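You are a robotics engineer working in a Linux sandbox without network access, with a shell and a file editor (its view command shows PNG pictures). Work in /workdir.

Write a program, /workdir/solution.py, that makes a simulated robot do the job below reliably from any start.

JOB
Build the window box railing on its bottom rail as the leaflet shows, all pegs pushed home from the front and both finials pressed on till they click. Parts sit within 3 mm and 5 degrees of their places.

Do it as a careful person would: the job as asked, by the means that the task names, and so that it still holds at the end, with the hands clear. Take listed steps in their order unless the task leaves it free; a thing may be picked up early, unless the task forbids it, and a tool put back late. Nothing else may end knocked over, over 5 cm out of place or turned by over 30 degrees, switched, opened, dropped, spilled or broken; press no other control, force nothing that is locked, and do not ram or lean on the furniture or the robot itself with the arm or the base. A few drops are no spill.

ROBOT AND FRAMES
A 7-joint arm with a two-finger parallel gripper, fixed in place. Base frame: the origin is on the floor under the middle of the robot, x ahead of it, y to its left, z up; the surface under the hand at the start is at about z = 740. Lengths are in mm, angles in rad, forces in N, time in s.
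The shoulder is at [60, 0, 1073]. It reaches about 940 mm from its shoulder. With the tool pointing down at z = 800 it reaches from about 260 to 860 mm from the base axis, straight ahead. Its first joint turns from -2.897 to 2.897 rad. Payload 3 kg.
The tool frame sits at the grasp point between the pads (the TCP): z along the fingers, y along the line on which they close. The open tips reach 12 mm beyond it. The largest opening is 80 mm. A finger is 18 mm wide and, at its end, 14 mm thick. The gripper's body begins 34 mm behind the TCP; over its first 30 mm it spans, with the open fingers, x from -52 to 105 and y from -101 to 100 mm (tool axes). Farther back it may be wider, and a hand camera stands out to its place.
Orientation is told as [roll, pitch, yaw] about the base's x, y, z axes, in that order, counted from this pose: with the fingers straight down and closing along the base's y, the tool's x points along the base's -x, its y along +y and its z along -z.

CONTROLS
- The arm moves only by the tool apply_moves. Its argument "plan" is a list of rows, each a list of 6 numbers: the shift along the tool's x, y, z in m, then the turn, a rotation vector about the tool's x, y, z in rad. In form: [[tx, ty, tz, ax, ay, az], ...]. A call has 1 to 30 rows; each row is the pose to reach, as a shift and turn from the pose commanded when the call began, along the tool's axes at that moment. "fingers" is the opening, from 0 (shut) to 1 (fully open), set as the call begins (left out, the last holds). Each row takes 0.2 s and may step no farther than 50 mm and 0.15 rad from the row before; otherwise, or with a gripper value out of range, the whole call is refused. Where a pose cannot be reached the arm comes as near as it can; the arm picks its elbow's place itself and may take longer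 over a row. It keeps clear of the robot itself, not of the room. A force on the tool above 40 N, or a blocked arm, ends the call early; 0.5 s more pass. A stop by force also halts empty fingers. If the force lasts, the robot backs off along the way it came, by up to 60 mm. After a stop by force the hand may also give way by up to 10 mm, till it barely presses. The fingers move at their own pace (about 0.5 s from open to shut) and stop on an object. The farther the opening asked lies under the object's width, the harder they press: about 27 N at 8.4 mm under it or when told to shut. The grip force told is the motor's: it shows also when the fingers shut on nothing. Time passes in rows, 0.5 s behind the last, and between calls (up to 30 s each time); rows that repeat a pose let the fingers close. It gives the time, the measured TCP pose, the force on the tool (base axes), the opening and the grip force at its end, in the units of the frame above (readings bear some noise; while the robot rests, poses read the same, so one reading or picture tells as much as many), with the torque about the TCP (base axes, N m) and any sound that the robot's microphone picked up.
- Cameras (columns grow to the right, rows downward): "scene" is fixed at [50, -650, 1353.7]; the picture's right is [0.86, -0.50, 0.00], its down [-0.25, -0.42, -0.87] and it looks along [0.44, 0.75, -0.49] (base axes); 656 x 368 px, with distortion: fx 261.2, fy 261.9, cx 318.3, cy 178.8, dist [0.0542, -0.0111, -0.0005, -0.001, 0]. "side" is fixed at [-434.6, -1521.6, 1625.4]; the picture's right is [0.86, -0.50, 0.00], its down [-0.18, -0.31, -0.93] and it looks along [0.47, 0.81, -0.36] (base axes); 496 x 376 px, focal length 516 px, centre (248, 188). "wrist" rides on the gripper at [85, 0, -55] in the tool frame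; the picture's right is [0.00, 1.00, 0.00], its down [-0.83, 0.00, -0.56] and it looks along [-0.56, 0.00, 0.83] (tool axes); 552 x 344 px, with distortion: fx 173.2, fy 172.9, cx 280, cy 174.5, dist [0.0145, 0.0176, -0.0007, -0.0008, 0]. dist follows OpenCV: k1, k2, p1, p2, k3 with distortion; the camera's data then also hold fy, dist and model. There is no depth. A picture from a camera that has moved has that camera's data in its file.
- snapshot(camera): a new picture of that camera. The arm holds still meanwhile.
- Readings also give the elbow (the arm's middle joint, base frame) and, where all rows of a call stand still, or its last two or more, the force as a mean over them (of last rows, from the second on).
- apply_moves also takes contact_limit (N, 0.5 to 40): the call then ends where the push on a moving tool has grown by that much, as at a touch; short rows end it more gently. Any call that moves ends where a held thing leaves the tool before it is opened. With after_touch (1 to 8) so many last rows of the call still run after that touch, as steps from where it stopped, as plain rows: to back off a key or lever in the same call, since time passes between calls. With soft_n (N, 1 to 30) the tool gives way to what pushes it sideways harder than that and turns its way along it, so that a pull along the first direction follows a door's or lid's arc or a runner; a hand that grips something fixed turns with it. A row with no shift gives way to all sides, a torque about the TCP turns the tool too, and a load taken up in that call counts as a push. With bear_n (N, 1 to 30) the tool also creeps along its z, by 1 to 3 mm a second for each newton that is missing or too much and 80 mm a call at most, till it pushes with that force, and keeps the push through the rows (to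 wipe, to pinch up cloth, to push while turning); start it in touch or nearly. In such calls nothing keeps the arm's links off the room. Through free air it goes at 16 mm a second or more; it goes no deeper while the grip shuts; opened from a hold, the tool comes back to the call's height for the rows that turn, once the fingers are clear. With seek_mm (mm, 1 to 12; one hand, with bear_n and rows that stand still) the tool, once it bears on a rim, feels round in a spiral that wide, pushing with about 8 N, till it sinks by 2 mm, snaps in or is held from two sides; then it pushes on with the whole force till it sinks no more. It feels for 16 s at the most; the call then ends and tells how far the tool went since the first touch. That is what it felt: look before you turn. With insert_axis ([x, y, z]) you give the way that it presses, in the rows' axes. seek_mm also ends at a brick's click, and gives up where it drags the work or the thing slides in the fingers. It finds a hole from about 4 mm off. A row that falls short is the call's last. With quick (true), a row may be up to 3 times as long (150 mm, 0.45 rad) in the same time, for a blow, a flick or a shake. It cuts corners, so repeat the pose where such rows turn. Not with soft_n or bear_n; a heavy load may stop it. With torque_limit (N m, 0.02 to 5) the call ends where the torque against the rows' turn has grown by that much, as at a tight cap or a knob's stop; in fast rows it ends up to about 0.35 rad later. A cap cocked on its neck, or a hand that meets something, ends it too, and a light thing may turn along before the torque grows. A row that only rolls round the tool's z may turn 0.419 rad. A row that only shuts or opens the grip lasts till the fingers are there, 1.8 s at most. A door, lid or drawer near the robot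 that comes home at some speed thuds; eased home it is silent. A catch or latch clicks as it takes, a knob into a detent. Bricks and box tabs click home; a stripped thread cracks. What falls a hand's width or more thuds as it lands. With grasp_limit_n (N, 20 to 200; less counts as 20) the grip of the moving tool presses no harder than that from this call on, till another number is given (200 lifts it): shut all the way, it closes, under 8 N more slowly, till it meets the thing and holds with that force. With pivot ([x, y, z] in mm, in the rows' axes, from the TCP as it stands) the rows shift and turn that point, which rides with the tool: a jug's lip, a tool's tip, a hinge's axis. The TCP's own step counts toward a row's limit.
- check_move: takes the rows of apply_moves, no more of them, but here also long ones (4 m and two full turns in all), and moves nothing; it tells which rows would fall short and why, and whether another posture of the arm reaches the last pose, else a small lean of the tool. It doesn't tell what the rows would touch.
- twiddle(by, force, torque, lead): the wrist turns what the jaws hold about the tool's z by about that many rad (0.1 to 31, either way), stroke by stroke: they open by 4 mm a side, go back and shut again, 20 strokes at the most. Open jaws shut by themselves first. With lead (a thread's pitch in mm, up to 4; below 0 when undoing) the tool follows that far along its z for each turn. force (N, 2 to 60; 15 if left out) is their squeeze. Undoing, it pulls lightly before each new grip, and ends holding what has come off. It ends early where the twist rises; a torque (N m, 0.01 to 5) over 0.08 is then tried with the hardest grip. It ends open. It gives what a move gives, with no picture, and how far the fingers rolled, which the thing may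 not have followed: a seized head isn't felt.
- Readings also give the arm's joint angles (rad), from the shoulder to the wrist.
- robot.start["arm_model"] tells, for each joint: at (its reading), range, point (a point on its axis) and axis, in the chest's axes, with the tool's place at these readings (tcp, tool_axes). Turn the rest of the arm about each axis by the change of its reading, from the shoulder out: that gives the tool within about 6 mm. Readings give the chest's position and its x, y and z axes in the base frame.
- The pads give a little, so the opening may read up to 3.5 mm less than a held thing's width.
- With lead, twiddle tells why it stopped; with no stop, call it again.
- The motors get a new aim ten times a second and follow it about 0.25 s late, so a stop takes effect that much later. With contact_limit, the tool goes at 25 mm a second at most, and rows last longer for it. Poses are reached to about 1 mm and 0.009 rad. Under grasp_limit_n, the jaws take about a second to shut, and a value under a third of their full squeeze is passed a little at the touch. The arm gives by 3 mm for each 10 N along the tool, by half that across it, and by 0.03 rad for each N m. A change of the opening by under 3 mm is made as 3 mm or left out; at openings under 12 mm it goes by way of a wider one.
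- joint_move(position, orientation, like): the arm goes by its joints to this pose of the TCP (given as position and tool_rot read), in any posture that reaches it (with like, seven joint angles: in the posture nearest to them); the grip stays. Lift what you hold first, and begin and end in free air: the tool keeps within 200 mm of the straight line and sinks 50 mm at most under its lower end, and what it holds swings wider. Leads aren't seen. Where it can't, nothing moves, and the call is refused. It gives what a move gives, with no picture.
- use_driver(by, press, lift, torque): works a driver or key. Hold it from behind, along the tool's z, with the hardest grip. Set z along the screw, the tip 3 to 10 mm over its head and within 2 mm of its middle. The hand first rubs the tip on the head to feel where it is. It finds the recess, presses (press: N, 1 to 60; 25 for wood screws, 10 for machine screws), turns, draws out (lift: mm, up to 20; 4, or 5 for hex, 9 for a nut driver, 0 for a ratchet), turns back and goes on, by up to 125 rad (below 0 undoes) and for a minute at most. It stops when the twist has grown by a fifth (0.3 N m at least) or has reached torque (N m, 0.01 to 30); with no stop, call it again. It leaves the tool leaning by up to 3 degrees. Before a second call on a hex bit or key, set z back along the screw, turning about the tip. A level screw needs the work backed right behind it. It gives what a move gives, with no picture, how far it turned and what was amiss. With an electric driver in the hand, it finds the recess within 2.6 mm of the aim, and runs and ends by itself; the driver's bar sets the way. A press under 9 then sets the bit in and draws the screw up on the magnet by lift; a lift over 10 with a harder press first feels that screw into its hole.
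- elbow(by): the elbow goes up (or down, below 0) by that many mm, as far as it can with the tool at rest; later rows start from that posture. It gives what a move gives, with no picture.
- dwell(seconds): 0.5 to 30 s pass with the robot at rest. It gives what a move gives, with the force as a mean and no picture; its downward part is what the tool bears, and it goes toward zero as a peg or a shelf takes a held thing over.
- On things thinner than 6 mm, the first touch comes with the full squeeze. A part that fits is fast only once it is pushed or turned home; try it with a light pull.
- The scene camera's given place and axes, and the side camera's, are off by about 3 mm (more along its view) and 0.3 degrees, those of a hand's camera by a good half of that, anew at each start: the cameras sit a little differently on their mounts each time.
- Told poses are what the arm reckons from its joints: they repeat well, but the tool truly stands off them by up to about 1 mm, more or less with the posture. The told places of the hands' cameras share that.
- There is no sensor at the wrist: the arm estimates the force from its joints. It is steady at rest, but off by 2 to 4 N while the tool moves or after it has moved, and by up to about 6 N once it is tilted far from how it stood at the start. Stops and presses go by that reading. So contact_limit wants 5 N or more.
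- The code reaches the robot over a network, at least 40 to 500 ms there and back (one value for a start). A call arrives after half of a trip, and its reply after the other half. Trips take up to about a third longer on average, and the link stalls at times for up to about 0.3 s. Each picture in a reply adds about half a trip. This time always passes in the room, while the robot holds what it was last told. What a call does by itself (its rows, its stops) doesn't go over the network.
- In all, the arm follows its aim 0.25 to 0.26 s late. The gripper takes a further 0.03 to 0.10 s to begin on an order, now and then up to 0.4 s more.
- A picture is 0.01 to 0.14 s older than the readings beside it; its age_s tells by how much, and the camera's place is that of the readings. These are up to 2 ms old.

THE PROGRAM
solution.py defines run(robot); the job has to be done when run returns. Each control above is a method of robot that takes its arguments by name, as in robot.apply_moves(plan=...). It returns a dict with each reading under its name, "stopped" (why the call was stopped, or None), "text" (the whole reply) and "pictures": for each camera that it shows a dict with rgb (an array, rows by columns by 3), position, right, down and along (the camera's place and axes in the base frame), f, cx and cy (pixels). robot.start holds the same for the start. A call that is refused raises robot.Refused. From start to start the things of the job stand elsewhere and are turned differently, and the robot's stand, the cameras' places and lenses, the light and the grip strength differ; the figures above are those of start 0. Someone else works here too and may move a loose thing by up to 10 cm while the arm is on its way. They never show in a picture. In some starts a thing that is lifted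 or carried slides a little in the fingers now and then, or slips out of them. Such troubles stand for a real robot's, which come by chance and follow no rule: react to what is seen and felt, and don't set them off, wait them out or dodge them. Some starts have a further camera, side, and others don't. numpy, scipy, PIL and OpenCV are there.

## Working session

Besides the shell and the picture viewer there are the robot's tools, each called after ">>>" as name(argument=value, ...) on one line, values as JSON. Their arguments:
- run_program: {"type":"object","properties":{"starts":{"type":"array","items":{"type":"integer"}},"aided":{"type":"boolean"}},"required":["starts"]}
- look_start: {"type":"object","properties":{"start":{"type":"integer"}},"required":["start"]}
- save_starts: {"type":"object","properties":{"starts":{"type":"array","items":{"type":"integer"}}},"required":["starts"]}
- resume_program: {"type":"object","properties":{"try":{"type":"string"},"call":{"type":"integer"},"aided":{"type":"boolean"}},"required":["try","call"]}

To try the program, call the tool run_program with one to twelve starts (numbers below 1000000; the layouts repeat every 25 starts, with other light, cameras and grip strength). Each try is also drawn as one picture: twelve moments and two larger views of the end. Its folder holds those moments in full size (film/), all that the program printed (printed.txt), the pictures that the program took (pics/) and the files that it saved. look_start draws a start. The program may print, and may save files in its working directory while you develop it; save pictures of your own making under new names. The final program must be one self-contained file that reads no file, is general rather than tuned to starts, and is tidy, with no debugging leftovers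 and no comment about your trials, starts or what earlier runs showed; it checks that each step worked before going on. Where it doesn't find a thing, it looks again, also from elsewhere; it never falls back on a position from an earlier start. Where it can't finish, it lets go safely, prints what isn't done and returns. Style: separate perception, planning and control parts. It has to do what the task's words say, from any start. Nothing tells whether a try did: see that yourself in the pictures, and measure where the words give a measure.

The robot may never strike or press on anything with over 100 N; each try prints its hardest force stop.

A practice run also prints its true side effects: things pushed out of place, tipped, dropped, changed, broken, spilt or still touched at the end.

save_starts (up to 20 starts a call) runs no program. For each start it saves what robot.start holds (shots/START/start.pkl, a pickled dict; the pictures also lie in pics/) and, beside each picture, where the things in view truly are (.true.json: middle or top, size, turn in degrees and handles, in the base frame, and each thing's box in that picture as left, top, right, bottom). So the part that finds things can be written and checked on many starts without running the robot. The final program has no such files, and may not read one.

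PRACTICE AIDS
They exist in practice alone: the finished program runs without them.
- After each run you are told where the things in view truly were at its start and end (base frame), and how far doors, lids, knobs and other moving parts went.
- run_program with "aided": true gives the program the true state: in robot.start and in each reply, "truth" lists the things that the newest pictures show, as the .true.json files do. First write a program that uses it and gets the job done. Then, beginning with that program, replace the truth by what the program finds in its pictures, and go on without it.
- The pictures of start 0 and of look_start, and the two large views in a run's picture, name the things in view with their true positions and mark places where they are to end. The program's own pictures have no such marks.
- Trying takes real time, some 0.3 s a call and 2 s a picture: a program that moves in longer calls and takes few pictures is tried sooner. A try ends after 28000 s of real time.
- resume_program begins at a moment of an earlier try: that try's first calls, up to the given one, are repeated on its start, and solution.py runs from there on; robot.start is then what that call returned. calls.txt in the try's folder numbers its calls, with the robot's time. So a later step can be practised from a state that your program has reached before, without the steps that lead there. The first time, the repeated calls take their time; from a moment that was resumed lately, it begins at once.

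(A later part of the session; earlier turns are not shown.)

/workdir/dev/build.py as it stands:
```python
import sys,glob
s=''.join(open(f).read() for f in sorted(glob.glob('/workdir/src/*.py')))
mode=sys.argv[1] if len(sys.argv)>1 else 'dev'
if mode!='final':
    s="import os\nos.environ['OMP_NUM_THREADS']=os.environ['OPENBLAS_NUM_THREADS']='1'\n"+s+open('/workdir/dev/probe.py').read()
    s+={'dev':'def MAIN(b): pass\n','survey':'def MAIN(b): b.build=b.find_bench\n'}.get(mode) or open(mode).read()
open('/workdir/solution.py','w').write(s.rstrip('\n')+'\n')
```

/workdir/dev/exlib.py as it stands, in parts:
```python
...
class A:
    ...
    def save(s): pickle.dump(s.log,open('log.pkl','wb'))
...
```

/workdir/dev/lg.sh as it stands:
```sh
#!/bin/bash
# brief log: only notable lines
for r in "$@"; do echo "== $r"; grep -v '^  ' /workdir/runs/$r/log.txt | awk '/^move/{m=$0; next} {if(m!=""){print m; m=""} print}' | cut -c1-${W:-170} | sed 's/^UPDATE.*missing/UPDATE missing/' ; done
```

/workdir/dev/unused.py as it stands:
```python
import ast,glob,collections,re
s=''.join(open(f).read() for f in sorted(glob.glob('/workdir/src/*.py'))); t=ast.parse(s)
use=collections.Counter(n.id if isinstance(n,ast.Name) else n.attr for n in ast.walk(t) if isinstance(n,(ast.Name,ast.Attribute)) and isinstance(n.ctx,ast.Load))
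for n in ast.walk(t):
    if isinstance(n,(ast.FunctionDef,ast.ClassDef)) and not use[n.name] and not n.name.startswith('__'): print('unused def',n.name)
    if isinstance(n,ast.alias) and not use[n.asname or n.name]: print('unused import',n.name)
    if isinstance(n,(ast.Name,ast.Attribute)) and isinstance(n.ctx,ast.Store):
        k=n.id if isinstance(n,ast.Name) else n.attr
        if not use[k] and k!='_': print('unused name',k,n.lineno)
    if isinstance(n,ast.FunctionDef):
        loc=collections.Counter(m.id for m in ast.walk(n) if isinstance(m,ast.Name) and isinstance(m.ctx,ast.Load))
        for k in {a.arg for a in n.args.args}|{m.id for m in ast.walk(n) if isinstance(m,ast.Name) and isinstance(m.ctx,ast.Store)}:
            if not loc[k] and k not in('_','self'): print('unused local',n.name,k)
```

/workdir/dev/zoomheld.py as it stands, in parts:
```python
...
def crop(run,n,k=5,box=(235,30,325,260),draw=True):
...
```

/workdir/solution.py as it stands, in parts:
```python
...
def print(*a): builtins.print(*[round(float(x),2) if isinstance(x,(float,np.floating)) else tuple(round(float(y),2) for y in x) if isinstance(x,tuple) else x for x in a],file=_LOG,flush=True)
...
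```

>>> resume_program(try="023_start317", call=41)

```text
start 317: the program ran to its end; ended at 344 s after 174 calls; force stops 0; side effects: none; picture: runs/032_start317/film.png
truly, at the start (base frame, mm): heart board middle [601.0, 85.0, 824.0], turned -135.0 degrees; fir board middle [651.0, 134.0, 824.0], turned -135.0 degrees; heart board middle [693.0, 92.0, 824.0], turned -135.0 degrees; fir board middle [643.0, 43.0, 824.0], turned -135.0 degrees; heart board middle [728.0, -42.0, 824.0], turned -135.0 degrees; fir board middle [686.0, 0.0, 824.0], turned -135.0 degrees; heart board middle [735.0, 50.0, 824.0], turned -135.0 degrees; railing post middle [392.0, -539.0, 757.0], turned -174.0 degrees; peg middle [252.0, -388.0, 760.0], turned -135.0 degrees; peg middle [227.0, -413.0, 760.0], turned -135.0 degrees; railing post middle [462.0, -326.0, 841.0], turned -10.0 degrees; peg middle [201.0, -439.0, 760.0], turned -135.0 degrees; peg middle [176.0, -464.0, 760.0], turned -135.0 degrees; top rail middle [385.0, -124.0, 767.0], turned -135.0 degrees; finial middle [171.0, -327.0, 764.0], turned -144.0 degrees; finial middle [106.0, -308.0, 764.0], turned -152.0 degrees
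truly, at the end (base frame, mm): heart board middle [601.0, 85.0, 824.0], turned -135.0 degrees; fir board middle [651.0, 134.0, 824.0], turned -135.0 degrees; heart board middle [693.0, 92.0, 824.0], turned -135.0 degrees; fir board middle [643.0, 43.0, 824.0], turned -135.0 degrees; heart board middle [728.0, -42.0, 824.0], turned -135.0 degrees; fir board middle [686.0, 0.0, 824.0], turned -135.0 degrees; heart board middle [735.0, 50.0, 824.0], turned -135.0 degrees; railing post middle [354.0, -375.0, 869.0], turned 45.0 degrees; peg middle [252.0, -388.0, 760.0], turned -135.0 degrees; peg middle [227.0, -413.0, 760.0], turned -135.0 degrees; railing post middle [636.0, -91.0, 869.0], turned 45.0 degrees; peg middle [201.0, -439.0, 760.0], turned -135.0 degrees; peg middle [176.0, -464.0, 760.0], turned -135.0 degrees; top rail middle [385.0, -124.0, 767.0], turned -135.0 degrees; finial middle [171.0, -327.0, 764.0], turned -144.0 degrees; finial middle [106.0, -308.0, 764.0], turned -152.0 degrees
```

```bash
cd /workdir; rm dev/SET_DOWN; head -24 runs/032_start317/log.txt | cut -c1-150; W=130 bash dev/lg.sh 032_start317
```

```text
grip [[-1.    -0.008  0.005 -0.787]
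 [-0.008  1.    -0.001  0.974]
 [-0.005 -0.001 -1.    74.213]
 [ 0.     0.     0.     1.   ]] 9.1
  # 1 snap
GRIP SHIFT [-1.  -1.3 25.9  0.3 -0.4  0. ] 0.91 0.72 4346
The post has slid in the fingers; allowing for it.
  # 2 apply 78.6 {'plan': 4} [ 32.7 -94.9 239.2] F [-2.  1. -2.] w 9.1   
  # 3 apply 81.1 {'plan': 2} [ 32.  -95.1 294.4] F [ 0. -1. -1.] w 9.1   
  # 4 joint 82.6 {} [-72.8 -48.8 303. ] F [-2.  2. -2.] w 9.1 0.01  
  # 5 joint 84.7 {} [-247.3  150.5  166.7] F [-4.  3. -4.] w 9.4 0.0  
  # 6 apply 85.8 {'plan': 2} [-247.1  150.5  140.8] F [-4.  2. -1.] w 9.4   
  # 7 apply 87.8 {'plan': 7, 'contact_limit': 12.0} [-247.2  151.   110.7] F [-4.  2. -1.] w 9.4   
  # 8 apply 92.5 {'plan': 21, 'contact_limit': 8.0} [-247.2  150.4   50.7] F [-4.  1. -2.] w 9.4   
  # 9 apply 93.5 {'plan': 1, 'fingers': 0.3} [-247.2  150.4   50.7] F [-4.  1. -1.] w 23.4   
  # 10 apply 95.0 {'plan': 5} [-255.8  197.1   66.7] F [-3.  2. -1.] w 23.4   
  # 11 snap
CONFIRM post False [0. 0. 0. 0. 0. 0.] -0.02 0.16 2571
  # 12 apply 97.2 {'plan': 6} [-256.2  196.9  219. ] F [-4.  1. -1.] w 23.4   
  # 13 joint 98.9 {} [-304.6  170.4  230.1] F [-4.  2. -0.] w 23.4 0.01  
  # 14 joint 100.6 {} [-286.   129.5  257.6] F [-3.  1. -2.] w 23.4 0.07  
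  # 15 joint 102.4 {} [-299.8  118.   231.2] F [-2.  0. -1.] w 23.4 0.05  
  # 16 joint 104.2 {} [-307.7  110.2  256.8] F [-2.  2. -1.] w 23.4 0.03  
  # 17 joint 105.4 {} [-290.6  119.2  211. ] F [-2.  1.  0.] w 23.4 0.05  
== 032_start317
grip [[-1.    -0.008  0.005 -0.787]
 [-0.008  1.    -0.001  0.974]
 [-0.005 -0.001 -1.    74.213]
 [ 0.     0.     0.     1.   ]] 9.1
GRIP SHIFT [-1.  -1.3 25.9  0.3 -0.4  0. ] 0.91 0.72 4346
The post has slid in the fingers; allowing for it.
CONFIRM post False [0. 0. 0. 0. 0. 0.] -0.02 0.16 2571
CONFIRM post False [0. 0. 0. 0. 0. 0.] 0.77 0.22 3748
SETBACK the post is not where it should be # 20
free True
UPDATE [('hear', [30, 300, 83]), ('fir ', [-30, 300, 84]), ('fir ', [-90, 300, 84]), ('hear', [-150, 300, 84]), ('fir ', [-150, 37
move Transfer post [171, -317, 17] [0, -200, 130] 3.11 t 235.7
SETBACK the part has slipped out # 115
At the posts, the part has slipped out; trying anew.
UPDATE [('hear', [30, 300, 83]), ('fir ', [-30, 300, 84]), ('fir ', [-90, 300, 84]), ('hear', [-150, 300, 84]), ('fir ', [-150, 37
move Transfer post [153, -314, 17] [0, -200, 130] 3.32 t 292.6
The railing is built.
END 226 cpu 55 t 344.1
```

View /workdir/runs/032_start317/film.png

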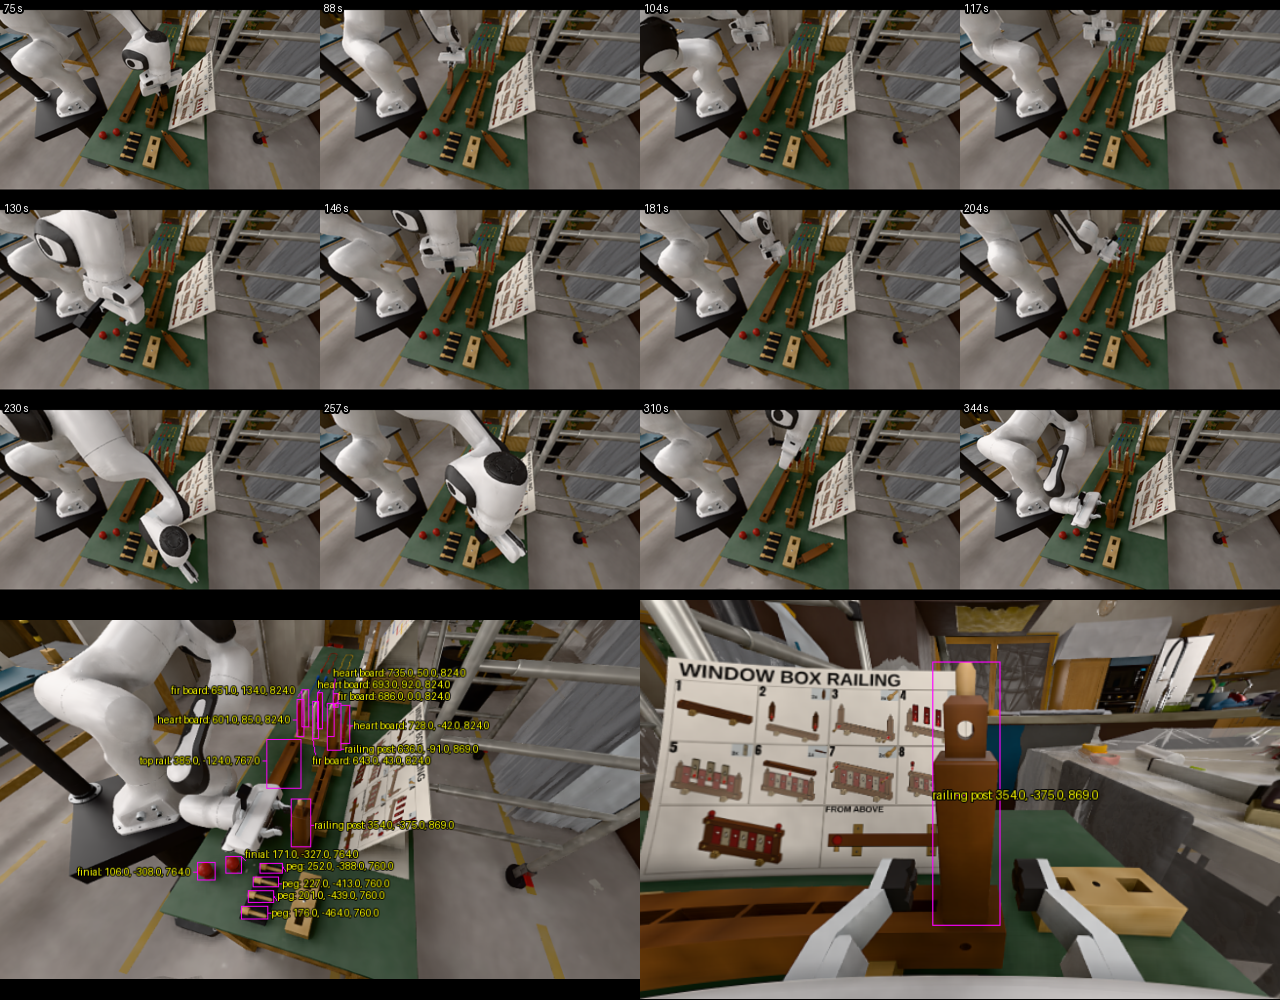

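```bash
cd /workdir; python dev/unused.py; python dev/build.py final; awk 'length>120' solution.py | wc -l; python -c "
import time; t=time.time(); import solution; print('import',round(time.time()-t,1))"; rm -rf __pycache__; grep -n "open(\|pickle\|truth\|np.load" solution.py; diff <(cat dev/src_v1/*.py) solution.py | grep -c '^[<>]'; cp solution.py dev/final_v2.py
```

```text
unused def run
0
import 1.1
40
```

>>> run_program(starts=[301,303,304,306,308,310,311,313,315,318,320,342])

```text
start 301: the program ran to its end; ended at 736 s after 445 calls; force stops 2, the hardest at 45 N; side effects: none; picture: runs/033_start301/film.png
truly, at the start (base frame, mm): heart board middle [-14.0, 672.0, 824.0], turned -45.0 degrees; fir board middle [-64.0, 721.0, 824.0], turned -45.0 degrees; heart board middle [-21.0, 764.0, 824.0], turned -45.0 degrees; fir board middle [28.0, 714.0, 824.0], turned -45.0 degrees; heart board middle [113.0, 799.0, 824.0], turned -45.0 degrees; fir board middle [71.0, 757.0, 824.0], turned -45.0 degrees; heart board middle [21.0, 806.0, 824.0], turned -45.0 degrees; railing post middle [290.0, 418.0, 792.0], turned -135.0 degrees; peg middle [459.0, 323.0, 760.0], turned -45.0 degrees; peg middle [484.0, 297.0, 760.0], turned -45.0 degrees; railing post middle [653.0, 465.0, 757.0], turned 53.0 degrees; peg middle [509.0, 272.0, 760.0], turned -45.0 degrees; peg middle [535.0, 246.0, 760.0], turned -45.0 degrees; top rail middle [194.0, 456.0, 767.0], turned -45.0 degrees; finial middle [310.0, 242.0, 764.0], turned -74.0 degrees; finial middle [421.0, 178.0, 764.0], turned -77.0 degrees
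truly, at the end (base frame, mm): heart board middle [412.0, 457.0, 858.0], turned -45.0 degrees; fir board middle [304.0, 566.0, 858.0], turned -45.0 degrees; heart board middle [340.0, 529.0, 858.0], turned -45.0 degrees; fir board middle [376.0, 493.0, 858.0], turned -45.0 degrees; heart board middle [195.0, 674.0, 858.0], turned -45.0 degrees; fir board middle [232.0, 637.0, 858.0], turned -45.0 degrees; heart board middle [268.0, 601.0, 858.0], turned -45.0 degrees; railing post middle [163.0, 707.0, 870.0], turned 135.0 degrees; peg middle [156.0, 700.0, 784.0], turned -45.0 degrees; peg middle [439.0, 417.0, 784.0], turned -45.0 degrees; railing post middle [446.0, 424.0, 870.0], turned 135.0 degrees; peg middle [157.0, 700.0, 940.0], turned -45.0 degrees; peg middle [440.0, 417.0, 939.0], turned -45.0 degrees; top rail middle [305.0, 566.0, 941.0], turned -45.0 degrees; finial middle [446.0, 424.0, 980.0], turned -50.0 degrees; finial middle [163.0, 707.0, 980.0], turned -45.0 degrees
The railing is built.

start 303: the program ran to its end; ended at 849 s after 497 calls; force stops 1, the hardest at 44 N; side effects: none; picture: runs/033_start303/film.png
truly, at the start (base frame, mm): heart board middle [21.0, 636.0, 824.0], turned -45.0 degrees; fir board middle [-28.0, 686.0, 824.0], turned -45.0 degrees; heart board middle [14.0, 728.0, 824.0], turned -45.0 degrees; fir board middle [64.0, 679.0, 824.0], turned -45.0 degrees; heart board middle [148.0, 764.0, 824.0], turned -45.0 degrees; fir board middle [106.0, 721.0, 824.0], turned -45.0 degrees; heart board middle [57.0, 771.0, 824.0], turned -45.0 degrees; railing post middle [378.0, 400.0, 840.0], turned 132.0 degrees; peg middle [494.0, 287.0, 760.0], turned -45.0 degrees; peg middle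 [519.0, 262.0, 760.0], turned -45.0 degrees; railing post middle [664.0, 506.0, 757.0], turned -106.0 degrees; peg middle [545.0, 237.0, 760.0], turned -45.0 degrees; peg middle [570.0, 211.0, 760.0], turned -45.0 degrees; top rail middle [230.0, 421.0, 767.0], turned -45.0 degrees; finial middle [425.0, 358.0, 764.0], turned -59.0 degrees; finial middle [431.0, 219.0, 764.0], turned -64.0 degrees
truly, at the end (base frame, mm): heart board middle [448.0, 422.0, 858.0], turned -45.0 degrees; fir board middle [339.0, 530.0, 858.0], turned -45.0 degrees; heart board middle [376.0, 494.0, 858.0], turned -45.0 degrees; fir board middle [412.0, 458.0, 858.0], turned -45.0 degrees; heart board middle [231.0, 639.0, 858.0], turned -45.0 degrees; fir board middle [267.0, 602.0, 858.0], turned -45.0 degrees; heart board middle [303.0, 566.0, 858.0], turned -45.0 degrees; railing post middle [198.0, 672.0, 869.0], turned 135.0 degrees; peg middle [192.0, 665.0, 784.0], turned -45.0 degrees; peg middle [474.0, 382.0, 784.0], turned -46.0 degrees; railing post middle [481.0, 389.0, 869.0], turned 135.0 degrees; peg middle [191.0, 665.0, 939.0], turned -45.0 degrees; peg middle [475.0, 383.0, 939.0], turned -45.0 degrees; top rail middle [340.0, 531.0, 941.0], turned -45.0 degrees; finial middle [198.0, 672.0, 980.0], turned -23.0 degrees; finial middle [481.0, 389.0, 980.0], turned -45.0 degrees
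At the lower pegs, the finial is not where it was; trying anew.
The railing is built.

start 304: the program ran to its end; ended at 823 s after 476 calls; force stops 2, the hardest at 41 N; side effects: none; picture: runs/033_start304/film.png
truly, at the start (base frame, mm): heart board middle [415.0, 485.0, 824.0], turned -90.0 degrees; fir board middle [415.0, 555.0, 824.0], turned -90.0 degrees; heart board middle [475.0, 555.0, 824.0], turned -90.0 degrees; fir board middle [475.0, 485.0, 824.0], turned -90.0 degrees; heart board middle [595.0, 485.0, 824.0], turned -90.0 degrees; fir board middle [535.0, 485.0, 824.0], turned -90.0 degrees; heart board middle [535.0, 555.0, 824.0], turned -90.0 degrees; railing post middle [699.0, -178.0, 757.0], turned 133.0 degrees; peg middle [502.0, -95.0, 760.0], turned -90.0 degrees; peg middle [502.0, -132.0, 760.0], turned -90.0 degrees; railing post middle [614.0, -68.0, 757.0], turned -85.0 degrees; peg middle [502.0, -168.0, 760.0], turned -90.0 degrees; peg middle [502.0, -204.0, 760.0], turned -90.0 degrees; top rail middle [422.0, 211.0, 767.0], turned -92.0 degrees; finial middle [327.0, -19.0, 764.0], turned -64.0 degrees; finial middle [362.0, -208.0, 764.0], turned -69.0 degrees
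truly, at the end (base frame, mm): heart board middle [565.0, 32.0, 858.0], turned -90.0 degrees; fir board middle [565.0, 185.0, 858.0], turned -90.0 degrees; heart board middle [565.0, 134.0, 858.0], turned -90.0 degrees; fir board middle [565.0, 83.0, 858.0], turned -90.0 degrees; heart board middle [565.0, 338.0, 858.0], turned -90.0 degrees; fir board middle [565.0, 287.0, 858.0], turned -90.0 degrees; heart board middle [565.0, 236.0, 858.0], turned -90.0 degrees; railing post middle [565.0, 385.0, 869.0], turned 90.0 degrees; peg middle [555.0, 385.0, 784.0], turned -89.0 degrees; peg middle [555.0, -15.0, 784.0], turned -90.0 degrees; railing post middle [565.0, -15.0, 869.0], turned 90.0 degrees; peg middle [555.0, 385.0, 939.0], turned -90.0 degrees; peg middle [556.0, -15.0, 939.0], turned -90.0 degrees; top rail middle [565.0, 185.0, 941.0], turned -90.0 degrees; finial middle [565.0, -15.0, 980.0], turned -65.0 degrees; finial middle [565.0, 385.0, 980.0], turned -22.0 degrees
The railing is built.

start 306: the program ran to its end; ended at 943 s after 557 calls; force stops 2, the hardest at 45 N; side effects: none; picture: runs/033_start306/film.png
truly, at the start (base frame, mm): heart board middle [415.0, 485.0, 824.0], turned -90.0 degrees; fir board middle [415.0, 555.0, 824.0], turned -90.0 degrees; heart board middle [475.0, 555.0, 824.0], turned -90.0 degrees; fir board middle [475.0, 485.0, 824.0], turned -90.0 degrees; heart board middle [595.0, 485.0, 824.0], turned -90.0 degrees; fir board middle [535.0, 485.0, 824.0], turned -90.0 degrees; heart board middle [535.0, 555.0, 824.0], turned -90.0 degrees; railing post middle [491.0, 141.0, 757.0], turned 172.0 degrees; peg middle [502.0, -96.0, 760.0], turned -90.0 degrees; peg middle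 [502.0, -132.0, 760.0], turned -90.0 degrees; railing post middle [332.0, -175.0, 757.0], turned -138.0 degrees; peg middle [502.0, -168.0, 760.0], turned -90.0 degrees; peg middle [502.0, -204.0, 760.0], turned -90.0 degrees; top rail middle [410.0, 185.0, 767.0], turned -90.0 degrees; finial middle [337.0, -60.0, 764.0], turned -55.0 degrees; finial middle [420.0, -92.0, 764.0], turned -95.0 degrees
truly, at the end (base frame, mm): heart board middle [565.0, 32.0, 858.0], turned -90.0 degrees; fir board middle [565.0, 185.0, 858.0], turned -90.0 degrees; heart board middle [565.0, 134.0, 858.0], turned -90.0 degrees; fir board middle [565.0, 83.0, 858.0], turned -90.0 degrees; heart board middle [565.0, 338.0, 858.0], turned -90.0 degrees; fir board middle [565.0, 287.0, 858.0], turned -90.0 degrees; heart board middle [565.0, 236.0, 858.0], turned -90.0 degrees; railing post middle [565.0, -15.0, 870.0], turned 90.0 degrees; peg middle [556.0, 384.0, 939.0], turned -90.0 degrees; peg middle [556.0, -16.0, 939.0], turned -90.0 degrees; railing post middle [565.0, 385.0, 870.0], turned 90.0 degrees; peg middle [555.0, -15.0, 784.0], turned -90.0 degrees; peg middle [555.0, 385.0, 784.0], turned -89.0 degrees; top rail middle [565.0, 185.0, 941.0], turned -90.0 degrees; finial middle [565.0, -15.0, 980.0], turned 152.0 degrees; finial middle [565.0, 385.0, 980.0], turned -69.0 degrees
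At the posts, the arm was stopped: the held thing left the tool; the commanded pose is now the measured one; trying anew.
At the posts, there is no free way for the arm; trying anew.
The railing is built.

start 308: the program ran to its end; ended at 1154 s after 593 calls; force stops 1, the hardest at 40 N; side effects: none; picture: runs/033_start308/film.png
truly, at the start (base frame, mm): heart board middle [415.0, 535.0, 824.0], turned -90.0 degrees; fir board middle [415.0, 605.0, 824.0], turned -90.0 degrees; heart board middle [475.0, 605.0, 824.0], turned -90.0 degrees; fir board middle [475.0, 535.0, 824.0], turned -90.0 degrees; heart board middle [595.0, 535.0, 824.0], turned -90.0 degrees; fir board middle [535.0, 535.0, 824.0], turned -90.0 degrees; heart board middle [535.0, 605.0, 824.0], turned -90.0 degrees; railing post middle [476.0, 85.0, 757.0], turned -82.0 degrees; peg middle [502.0, -46.0, 760.0], turned -90.0 degrees; peg middle [502.0, -82.0, 760.0], turned -90.0 degrees; railing post middle [683.0, -48.0, 757.0], turned 26.0 degrees; peg middle [502.0, -118.0, 760.0], turned -90.0 degrees; peg middle [482.0, -190.0, 747.0], turned 76.0 degrees; top rail middle [409.0, 235.0, 767.0], turned -90.0 degrees; finial middle [518.0, 26.0, 764.0], turned -79.0 degrees; finial middle [325.0, -135.0, 764.0], turned -126.0 degrees
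truly, at the end (base frame, mm): heart board middle [565.0, 82.0, 858.0], turned -90.0 degrees; fir board middle [565.0, 235.0, 858.0], turned -90.0 degrees; heart board middle [565.0, 184.0, 858.0], turned -90.0 degrees; fir board middle [565.0, 133.0, 858.0], turned -90.0 degrees; heart board middle [565.0, 388.0, 858.0], turned -90.0 degrees; fir board middle [565.0, 337.0, 858.0], turned -90.0 degrees; heart board middle [565.0, 286.0, 858.0], turned -90.0 degrees; railing post middle [565.0, 35.0, 869.0], turned 90.0 degrees; peg middle [555.0, 35.0, 784.0], turned -90.0 degrees; peg middle [555.0, 434.0, 939.0], turned -90.0 degrees; railing post middle [565.0, 435.0, 869.0], turned 90.0 degrees; peg middle [555.0, 435.0, 784.0], turned -90.0 degrees; peg middle [556.0, 35.0, 939.0], turned 90.0 degrees; top rail middle [565.0, 235.0, 941.0], turned -90.0 degrees; finial middle [565.0, 435.0, 980.0], turned 19.0 degrees; finial middle [565.0, 35.0, 980.0], turned -100.0 degrees
The heart board has slid in the fingers; allowing for it.
At the upper pegs, the peg is not where it should be; trying anew.
The railing is built.

start 310: the program ran to its end; ended at 702 s after 464 calls; force stops 4, the hardest at 43 N; side effects: none; picture: runs/033_start310/film.png
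truly, at the start (base frame, mm): heart board middle [365.0, 485.0, 824.0], turned -90.0 degrees; fir board middle [365.0, 555.0, 824.0], turned -90.0 degrees; heart board middle [425.0, 555.0, 824.0], turned -90.0 degrees; fir board middle [425.0, 485.0, 824.0], turned -90.0 degrees; heart board middle [545.0, 485.0, 824.0], turned -90.0 degrees; fir board middle [485.0, 485.0, 824.0], turned -90.0 degrees; heart board middle [485.0, 555.0, 824.0], turned -90.0 degrees; railing post middle [470.0, -3.0, 840.0], turned -15.0 degrees; peg middle [452.0, -96.0, 760.0], turned -90.0 degrees; peg middle [452.0, -132.0, 760.0], turned -90.0 degrees; railing post middle [564.0, 145.0, 840.0], turned 50.0 degrees; peg middle [452.0, -168.0, 760.0], turned -90.0 degrees; peg middle [452.0, -204.0, 760.0], turned -90.0 degrees; top rail middle [347.0, 195.0, 767.0], turned 81.0 degrees; finial middle [339.0, -77.0, 764.0], turned -74.0 degrees; finial middle [276.0, -195.0, 764.0], turned -56.0 degrees
truly, at the end (base frame, mm): heart board middle [515.0, 32.0, 858.0], turned -90.0 degrees; fir board middle [515.0, 185.0, 858.0], turned -90.0 degrees; heart board middle [515.0, 134.0, 858.0], turned -90.0 degrees; fir board middle [515.0, 83.0, 858.0], turned -90.0 degrees; heart board middle [515.0, 338.0, 858.0], turned 90.0 degrees; fir board middle [515.0, 287.0, 858.0], turned -90.0 degrees; heart board middle [515.0, 236.0, 858.0], turned -90.0 degrees; railing post middle [515.0, -15.0, 869.0], turned -90.0 degrees; peg middle [506.0, -15.0, 939.0], turned -90.0 degrees; peg middle [505.0, 385.0, 939.0], turned -90.0 degrees; railing post middle [515.0, 385.0, 869.0], turned 90.0 degrees; peg middle [505.0, -15.0, 784.0], turned -90.0 degrees; peg middle [505.0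, 385.0, 784.0], turned -89.0 degrees; top rail middle [515.0, 185.0, 941.0], turned 90.0 degrees; finial middle [515.0, 385.0, 980.0], turned -56.0 degrees; finial middle [515.0, -15.0, 980.0], turned -10.0 degrees
The railing is built.

start 311: the program ran to its end; ended at 935 s after 618 calls; force stops 1, the hardest at 40 N; side effects: none; picture: runs/033_start311/film.png
truly, at the start (base frame, mm): heart board middle [21.0, 636.0, 824.0], turned -45.0 degrees; fir board middle [-28.0, 686.0, 824.0], turned -45.0 degrees; heart board middle [14.0, 728.0, 824.0], turned -45.0 degrees; fir board middle [64.0, 679.0, 824.0], turned -45.0 degrees; heart board middle [148.0, 764.0, 824.0], turned -45.0 degrees; fir board middle [106.0, 721.0, 824.0], turned -45.0 degrees; heart board middle [57.0, 771.0, 824.0], turned -45.0 degrees; railing post middle [379.0, 372.0, 757.0], turned -128.0 degrees; peg middle [494.0, 287.0, 760.0], turned -42.0 degrees; peg middle [519.0, 262.0, 760.0], turned -45.0 degrees; railing post middle [457.0, 283.0, 769.0], turned -46.0 degrees; peg middle [545.0, 237.0, 760.0], turned -45.0 degrees; peg middle [570.0, 211.0, 760.0], turned -45.0 degrees; top rail middle [230.0, 421.0, 767.0], turned -45.0 degrees; finial middle [403.0, 173.0, 764.0], turned -40.0 degrees; finial middle [469.0, 105.0, 764.0], turned -39.0 degrees
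truly, at the end (base frame, mm): heart board middle [448.0, 422.0, 858.0], turned -45.0 degrees; fir board middle [340.0, 530.0, 858.0], turned -45.0 degrees; heart board middle [376.0, 494.0, 858.0], turned -45.0 degrees; fir board middle [412.0, 458.0, 858.0], turned -45.0 degrees; heart board middle [231.0, 638.0, 858.0], turned -45.0 degrees; fir board middle [267.0, 602.0, 858.0], turned -45.0 degrees; heart board middle [303.0, 566.0, 858.0], turned -45.0 degrees; railing post middle [198.0, 672.0, 870.0], turned 135.0 degrees; peg middle [475.0, 382.0, 939.0], turned -45.0 degrees; peg middle [191.0, 665.0, 939.0], turned -45.0 degrees; railing post middle [481.0, 389.0, 870.0], turned -45.0 degrees; peg middle [473.0, 382.0, 784.0], turned -46.0 degrees; peg middle [191.0, 665.0, 784.0], turned -44.0 degrees; top rail middle [340.0, 530.0, 941.0], turned -45.0 degrees; finial middle [481.0, 389.0, 980.0], turned -23.0 degrees; finial middle [198.0, 672.0, 980.0], turned 1.0 degrees
At the posts, the post is not where it was; trying anew.
At the posts, the fingers met something at the post; trying anew.
The heart board has slid in the fingers; allowing for it.
The railing is built.

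start 313: the program ran to its end; ended at 769 s after 475 calls; force stops 3, the hardest at 45 N; side effects: none; picture: runs/033_start313/film.png
truly, at the start (base frame, mm): heart board middle [127.0, 601.0, 824.0], turned -45.0 degrees; fir board middle [78.0, 651.0, 824.0], turned -45.0 degrees; heart board middle [120.0, 693.0, 824.0], turned -45.0 degrees; fir board middle [169.0, 644.0, 824.0], turned -45.0 degrees; heart board middle [254.0, 728.0, 824.0], turned -45.0 degrees; fir board middle [212.0, 686.0, 824.0], turned -45.0 degrees; heart board middle [162.0, 735.0, 824.0], turned -45.0 degrees; railing post middle [551.0, 274.0, 840.0], turned 69.0 degrees; peg middle [572.0, 222.0, 749.0], turned -89.0 degrees; peg middle [625.0, 227.0, 760.0], turned -45.0 degrees; railing post middle [471.0, 135.0, 757.0], turned 98.0 degrees; peg middle [651.0, 201.0, 760.0], turned -45.0 degrees; peg middle [676.0, 176.0, 760.0], turned -45.0 degrees; top rail middle [336.0, 386.0, 767.0], turned -45.0 degrees; finial middle [548.0, 173.0, 764.0], turned -45.0 degrees; finial middle [575.0, 69.0, 764.0], turned -45.0 degrees
truly, at the end (base frame, mm): heart board middle [554.0, 387.0, 858.0], turned -45.0 degrees; fir board middle [445.0, 495.0, 858.0], turned -45.0 degrees; heart board middle [482.0, 459.0, 858.0], turned -45.0 degrees; fir board middle [518.0, 423.0, 858.0], turned -45.0 degrees; heart board middle [337.0, 603.0, 858.0], turned -45.0 degrees; fir board middle [373.0, 567.0, 858.0], turned -45.0 degrees; heart board middle [409.0, 531.0, 858.0], turned -45.0 degrees; railing post middle [304.0, 637.0, 869.0], turned 135.0 degrees; peg middle [581.0, 347.0, 939.0], turned -45.0 degrees; peg middle [297.0, 630.0, 939.0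], turned -45.0 degrees; railing post middle [587.0, 354.0, 869.0], turned 135.0 degrees; peg middle [580.0, 347.0, 784.0], turned -45.0 degrees; peg middle [297.0, 629.0, 784.0], turned -44.0 degrees; top rail middle [446.0, 495.0, 941.0], turned -45.0 degrees; finial middle [587.0, 354.0, 980.0], turned -28.0 degrees; finial middle [304.0, 637.0, 980.0], turned 14.0 degrees
The railing is built.

start 315: the program ran to its end; ended at 930 s after 627 calls; force stops 2, the hardest at 42 N; side effects: none; picture: runs/033_start315/film.png
truly, at the start (base frame, mm): heart board middle [465.0, 585.0, 824.0], turned -90.0 degrees; fir board middle [465.0, 655.0, 824.0], turned -90.0 degrees; heart board middle [525.0, 655.0, 824.0], turned -90.0 degrees; fir board middle [525.0, 585.0, 824.0], turned -90.0 degrees; heart board middle [645.0, 585.0, 824.0], turned -90.0 degrees; fir board middle [585.0, 585.0, 824.0], turned -90.0 degrees; heart board middle [585.0, 655.0, 824.0], turned -90.0 degrees; railing post middle [799.0, -12.0, 757.0], turned -171.0 degrees; peg middle [552.0, 4.0, 760.0], turned -90.0 degrees; peg middle [552.0, -32.0, 760.0], turned -90.0 degrees; railing post middle [397.0, 2.0, 757.0], turned -17.0 degrees; peg middle [552.0, -68.0, 760.0], turned -90.0 degrees; peg middle [552.0, -104.0, 760.0], turned -90.0 degrees; top rail middle [457.0, 294.0, 767.0], turned -90.0 degrees; finial middle [561.0, 73.0, 764.0], turned -85.0 degrees; finial middle [479.0, -83.0, 764.0], turned -82.0 degrees
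truly, at the end (base frame, mm): heart board middle [615.0, 132.0, 858.0], turned -90.0 degrees; fir board middle [615.0, 285.0, 858.0], turned -90.0 degrees; heart board middle [615.0, 234.0, 858.0], turned -90.0 degrees; fir board middle [615.0, 183.0, 858.0], turned -90.0 degrees; heart board middle [615.0, 438.0, 858.0], turned -90.0 degrees; fir board middle [615.0, 387.0, 858.0], turned -90.0 degrees; heart board middle [615.0, 336.0, 858.0], turned -90.0 degrees; railing post middle [615.0, 85.0, 869.0], turned 90.0 degrees; peg middle [605.0, 485.0, 784.0], turned -89.0 degrees; peg middle [605.0, 85.0, 784.0], turned -89.0 degrees; railing post middle [615.0, 485.0, 869.0], turned 90.0 degrees; peg middle [605.0, 485.0, 939.0], turned -90.0 degrees; peg middle [606.0, 84.0, 939.0], turned -90.0 degrees; top rail middle [615.0, 285.0, 941.0], turned -90.0 degrees; finial middle [615.0, 485.0, 980.0], turned 166.0 degrees; finial middle [615.0, 85.0, 980.0], turned -119.0 degrees
At the finials, the arm was stopped: the held thing left the tool; the commanded pose is now the measured one; trying anew.
The railing is built.

start 318: the program ran to its end; ended at 752 s after 477 calls; force stops 2, the hardest at 46 N; side effects: none; picture: runs/033_start318/film.png
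truly, at the start (base frame, mm): heart board middle [56.0, 672.0, 824.0], turned -45.0 degrees; fir board middle [7.0, 721.0, 824.0], turned -45.0 degrees; heart board middle [49.0, 764.0, 824.0], turned -45.0 degrees; fir board middle [99.0, 714.0, 824.0], turned -45.0 degrees; heart board middle [184.0, 799.0, 824.0], turned -45.0 degrees; fir board middle [141.0, 757.0, 824.0], turned -45.0 degrees; heart board middle [92.0, 806.0, 824.0], turned -45.0 degrees; railing post middle [394.0, 597.0, 840.0], turned -40.0 degrees; peg middle [529.0, 323.0, 760.0], turned -45.0 degrees; peg middle [555.0, 298.0, 760.0], turned -45.0 degrees; railing post middle [585.0, 219.0, 771.0], turned -135.0 degrees; peg middle [580.0, 273.0, 760.0], turned -47.0 degrees; peg middle [540.0, 246.0, 749.0], turned -92.0 degrees; top rail middle [265.0, 456.0, 767.0], turned -45.0 degrees; finial middle [363.0, 262.0, 764.0], turned -76.0 degrees; finial middle [516.0, 179.0, 764.0], turned -48.0 degrees
truly, at the end (base frame, mm): heart board middle [483.0, 458.0, 858.0], turned -45.0 degrees; fir board middle [375.0, 565.0, 858.0], turned -45.0 degrees; heart board middle [411.0, 529.0, 858.0], turned -45.0 degrees; fir board middle [447.0, 493.0, 858.0], turned -45.0 degrees; heart board middle [266.0, 674.0, 858.0], turned -45.0 degrees; fir board middle [302.0, 638.0, 858.0], turned -45.0 degrees; heart board middle [338.0, 602.0, 858.0], turned -45.0 degrees; railing post middle [233.0, 707.0, 869.0], turned -45.0 degrees; peg middle [227.0, 700.0, 784.0], turned -44.0 degrees; peg middle [509.0, 417.0, 784.0], turned -44.0 degrees; railing post middle [516.0, 424.0, 869.0], turned 135.0 degrees; peg middle [227.0, 700.0, 939.0], turned -44.0 degrees; peg middle [510.0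, 418.0, 939.0], turned -45.0 degrees; top rail middle [375.0, 566.0, 941.0], turned -45.0 degrees; finial middle [516.0, 424.0, 980.0], turned -71.0 degrees; finial middle [233.0, 707.0, 980.0], turned 15.0 degrees
The railing is built.

start 320: the program ran to its end; ended at 993 s after 586 calls; force stops 1, the hardest at 42 N; side effects: none; picture: runs/033_start320/film.png
truly, at the start (base frame, mm): heart board middle [57.0, 601.0, 824.0], turned -45.0 degrees; fir board middle [7.0, 651.0, 824.0], turned -45.0 degrees; heart board middle [49.0, 693.0, 824.0], turned -45.0 degrees; fir board middle [99.0, 643.0, 824.0], turned -45.0 degrees; heart board middle [184.0, 728.0, 824.0], turned -45.0 degrees; fir board middle [141.0, 686.0, 824.0], turned -45.0 degrees; heart board middle [92.0, 735.0, 824.0], turned -45.0 degrees; railing post middle [387.0, 422.0, 840.0], turned 55.0 degrees; peg middle [529.0, 252.0, 760.0], turned -45.0 degrees; peg middle [555.0, 227.0, 760.0], turned -45.0 degrees; railing post middle [704.0, 336.0, 757.0], turned 46.0 degrees; peg middle [580.0, 201.0, 760.0], turned -45.0 degrees; peg middle [606.0, 176.0, 760.0], turned -45.0 degrees; top rail middle [268.0, 404.0, 767.0], turned 127.0 degrees; finial middle [477.0, 161.0, 764.0], turned -23.0 degrees; finial middle [517.0, 109.0, 764.0], turned -43.0 degrees
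truly, at the end (base frame, mm): heart board middle [483.0, 387.0, 858.0], turned -45.0 degrees; fir board middle [303.0, 567.0, 858.0], turned -45.0 degrees; heart board middle [411.0, 459.0, 858.0], turned -45.0 degrees; fir board middle [375.0, 495.0, 858.0], turned -45.0 degrees; heart board middle [266.0, 603.0, 858.0], turned -45.0 degrees; fir board middle [447.0, 423.0, 858.0], turned -45.0 degrees; heart board middle [339.0, 531.0, 858.0], turned -45.0 degrees; railing post middle [234.0, 637.0, 869.0], turned 135.0 degrees; peg middle [227.0, 629.0, 784.0], turned -45.0 degrees; peg middle [509.0, 347.0, 784.0], turned -46.0 degrees; railing post middle [516.0, 354.0, 869.0], turned 135.0 degrees; peg middle [227.0, 629.0, 939.0], turned -45.0 degrees; peg middle [510.0, 347.0, 939.0], turned -45.0 degrees; top rail middle [375.0, 495.0, 941.0], turned 135.0 degrees; finial middle [234.0, 637.0, 980.0], turned 50.0 degrees; finial middle [516.0, 354.0, 980.0], turned -9.0 degrees
The heart board has slid in the fingers; allowing for it.
At the fir boards, the part has slipped out; trying anew.
At the fir boards, the arm was stopped: the held thing left the tool; the commanded pose is now the measured one; trying anew.
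The railing is built.

start 342: the program ran to its end; ended at 727 s after 474 calls; force stops 1, the hardest at 41 N; side effects: none; picture: runs/033_start342/film.png
truly, at the start (base frame, mm): heart board middle [601.0, 85.0, 824.0], turned -135.0 degrees; fir board middle [651.0, 134.0, 824.0], turned -135.0 degrees; heart board middle [693.0, 92.0, 824.0], turned -135.0 degrees; fir board middle [643.0, 43.0, 824.0], turned -135.0 degrees; heart board middle [728.0, -42.0, 824.0], turned -135.0 degrees; fir board middle [686.0, 0.0, 824.0], turned -135.0 degrees; heart board middle [735.0, 50.0, 824.0], turned -135.0 degrees; railing post middle [392.0, -539.0, 757.0], turned -174.0 degrees; peg middle [252.0, -388.0, 760.0], turned -135.0 degrees; peg middle [227.0, -413.0, 760.0], turned -135.0 degrees; railing post middle [462.0, -326.0, 841.0], turned -10.0 degrees; peg middle [201.0, -439.0, 760.0], turned -135.0 degrees; peg middle [176.0, -464.0, 760.0], turned -135.0 degrees; top rail middle [385.0, -124.0, 767.0], turned -135.0 degrees; finial middle [171.0, -327.0, 764.0], turned -144.0 degrees; finial middle [106.0, -308.0, 764.0], turned -152.0 degrees
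truly, at the end (base frame, mm): heart board middle [387.0, -342.0, 858.0], turned -135.0 degrees; fir board middle [495.0, -233.0, 858.0], turned -135.0 degrees; heart board middle [459.0, -270.0, 858.0], turned -135.0 degrees; fir board middle [423.0, -306.0, 858.0], turned -135.0 degrees; heart board middle [603.0, -125.0, 858.0], turned -135.0 degrees; fir board middle [567.0, -161.0, 858.0], turned -135.0 degrees; heart board middle [531.0, -197.0, 858.0], turned -135.0 degrees; railing post middle [354.0, -375.0, 869.0], turned 45.0 degrees; peg middle [347.0, -369.0, 939.0], turned -135.0 degrees; peg middle [630.0, -85.0, 939.0], turned -135.0 degrees; railing post middle [637.0, -92.0, 869.0], turned 45.0 degrees; peg middle [347.0, -368.0, 784.0], turned -135.0 degrees; peg middle [629.0, -85.0, 784.0], turned -133.0 degrees; top rail middle [495.0, -234.0, 941.0], turned -135.0 degrees; finial middle [637.0, -92.0, 980.0], turned -104.0 degrees; finial middle [354.0, -375.0, 980.0], turned -117.0 degrees
The railing is built.
```

```bash
cd /workdir; ls runs/033_start308 runs/033_start308/film; ls runs/033_start308/pics | tail -8
```

```text
runs/033_start308:
calls.txt
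film
film.png
pics
printed.txt
solution.py

runs/033_start308/film:
00_0s.png
01_36s.png
02_98s.png
03_148s.png
04_210s.png
05_300s.png
06_372s.png
07_513s.png
08_707s.png
09_879s.png
10_1030s.png
11_1154s.png
635_wrist.json
635_wrist.png
640_wrist.json
640_wrist.png
645_wrist.json
645_wrist.png
648_wrist.json
648_wrist.png
```

View /workdir/runs/033_start308/film.png

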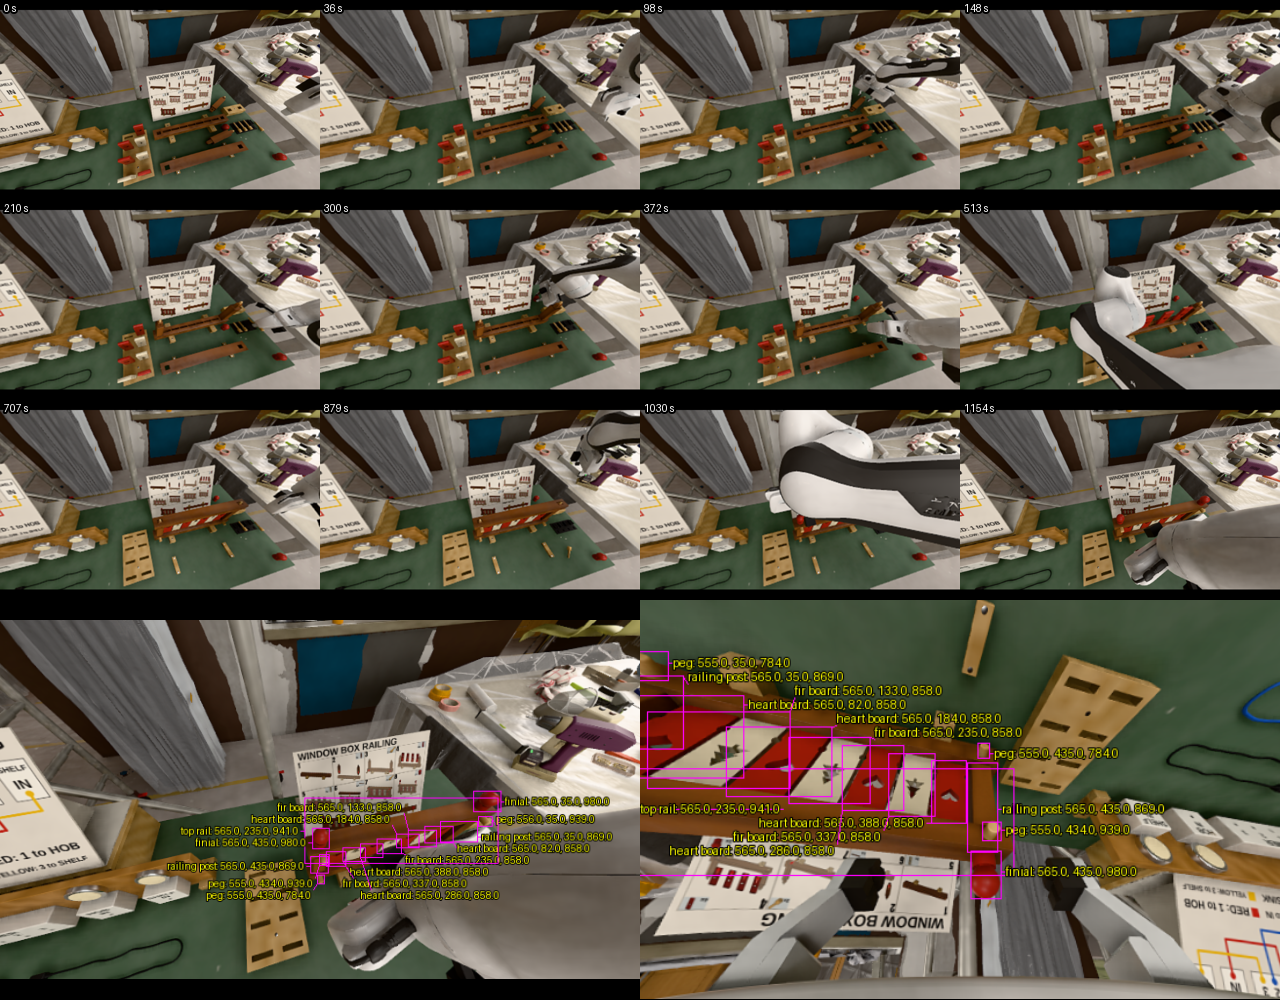

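```bash
cd /workdir; python - <<'E'
from PIL import Image
a=[Image.open(f'runs/033_start308/pics/{n}_wrist.png').rotate(180).resize((1104,688),Image.BICUBIC) for n in (640,645)]
w=Image.new('RGB',(1104,1000)); w.paste(a[0].crop((0,60,1104,560)),(0,0)); w.paste(a[1].crop((0,60,1104,560)),(0,500)); w.save('v/a.png')
E
```

```text
(no output)
```

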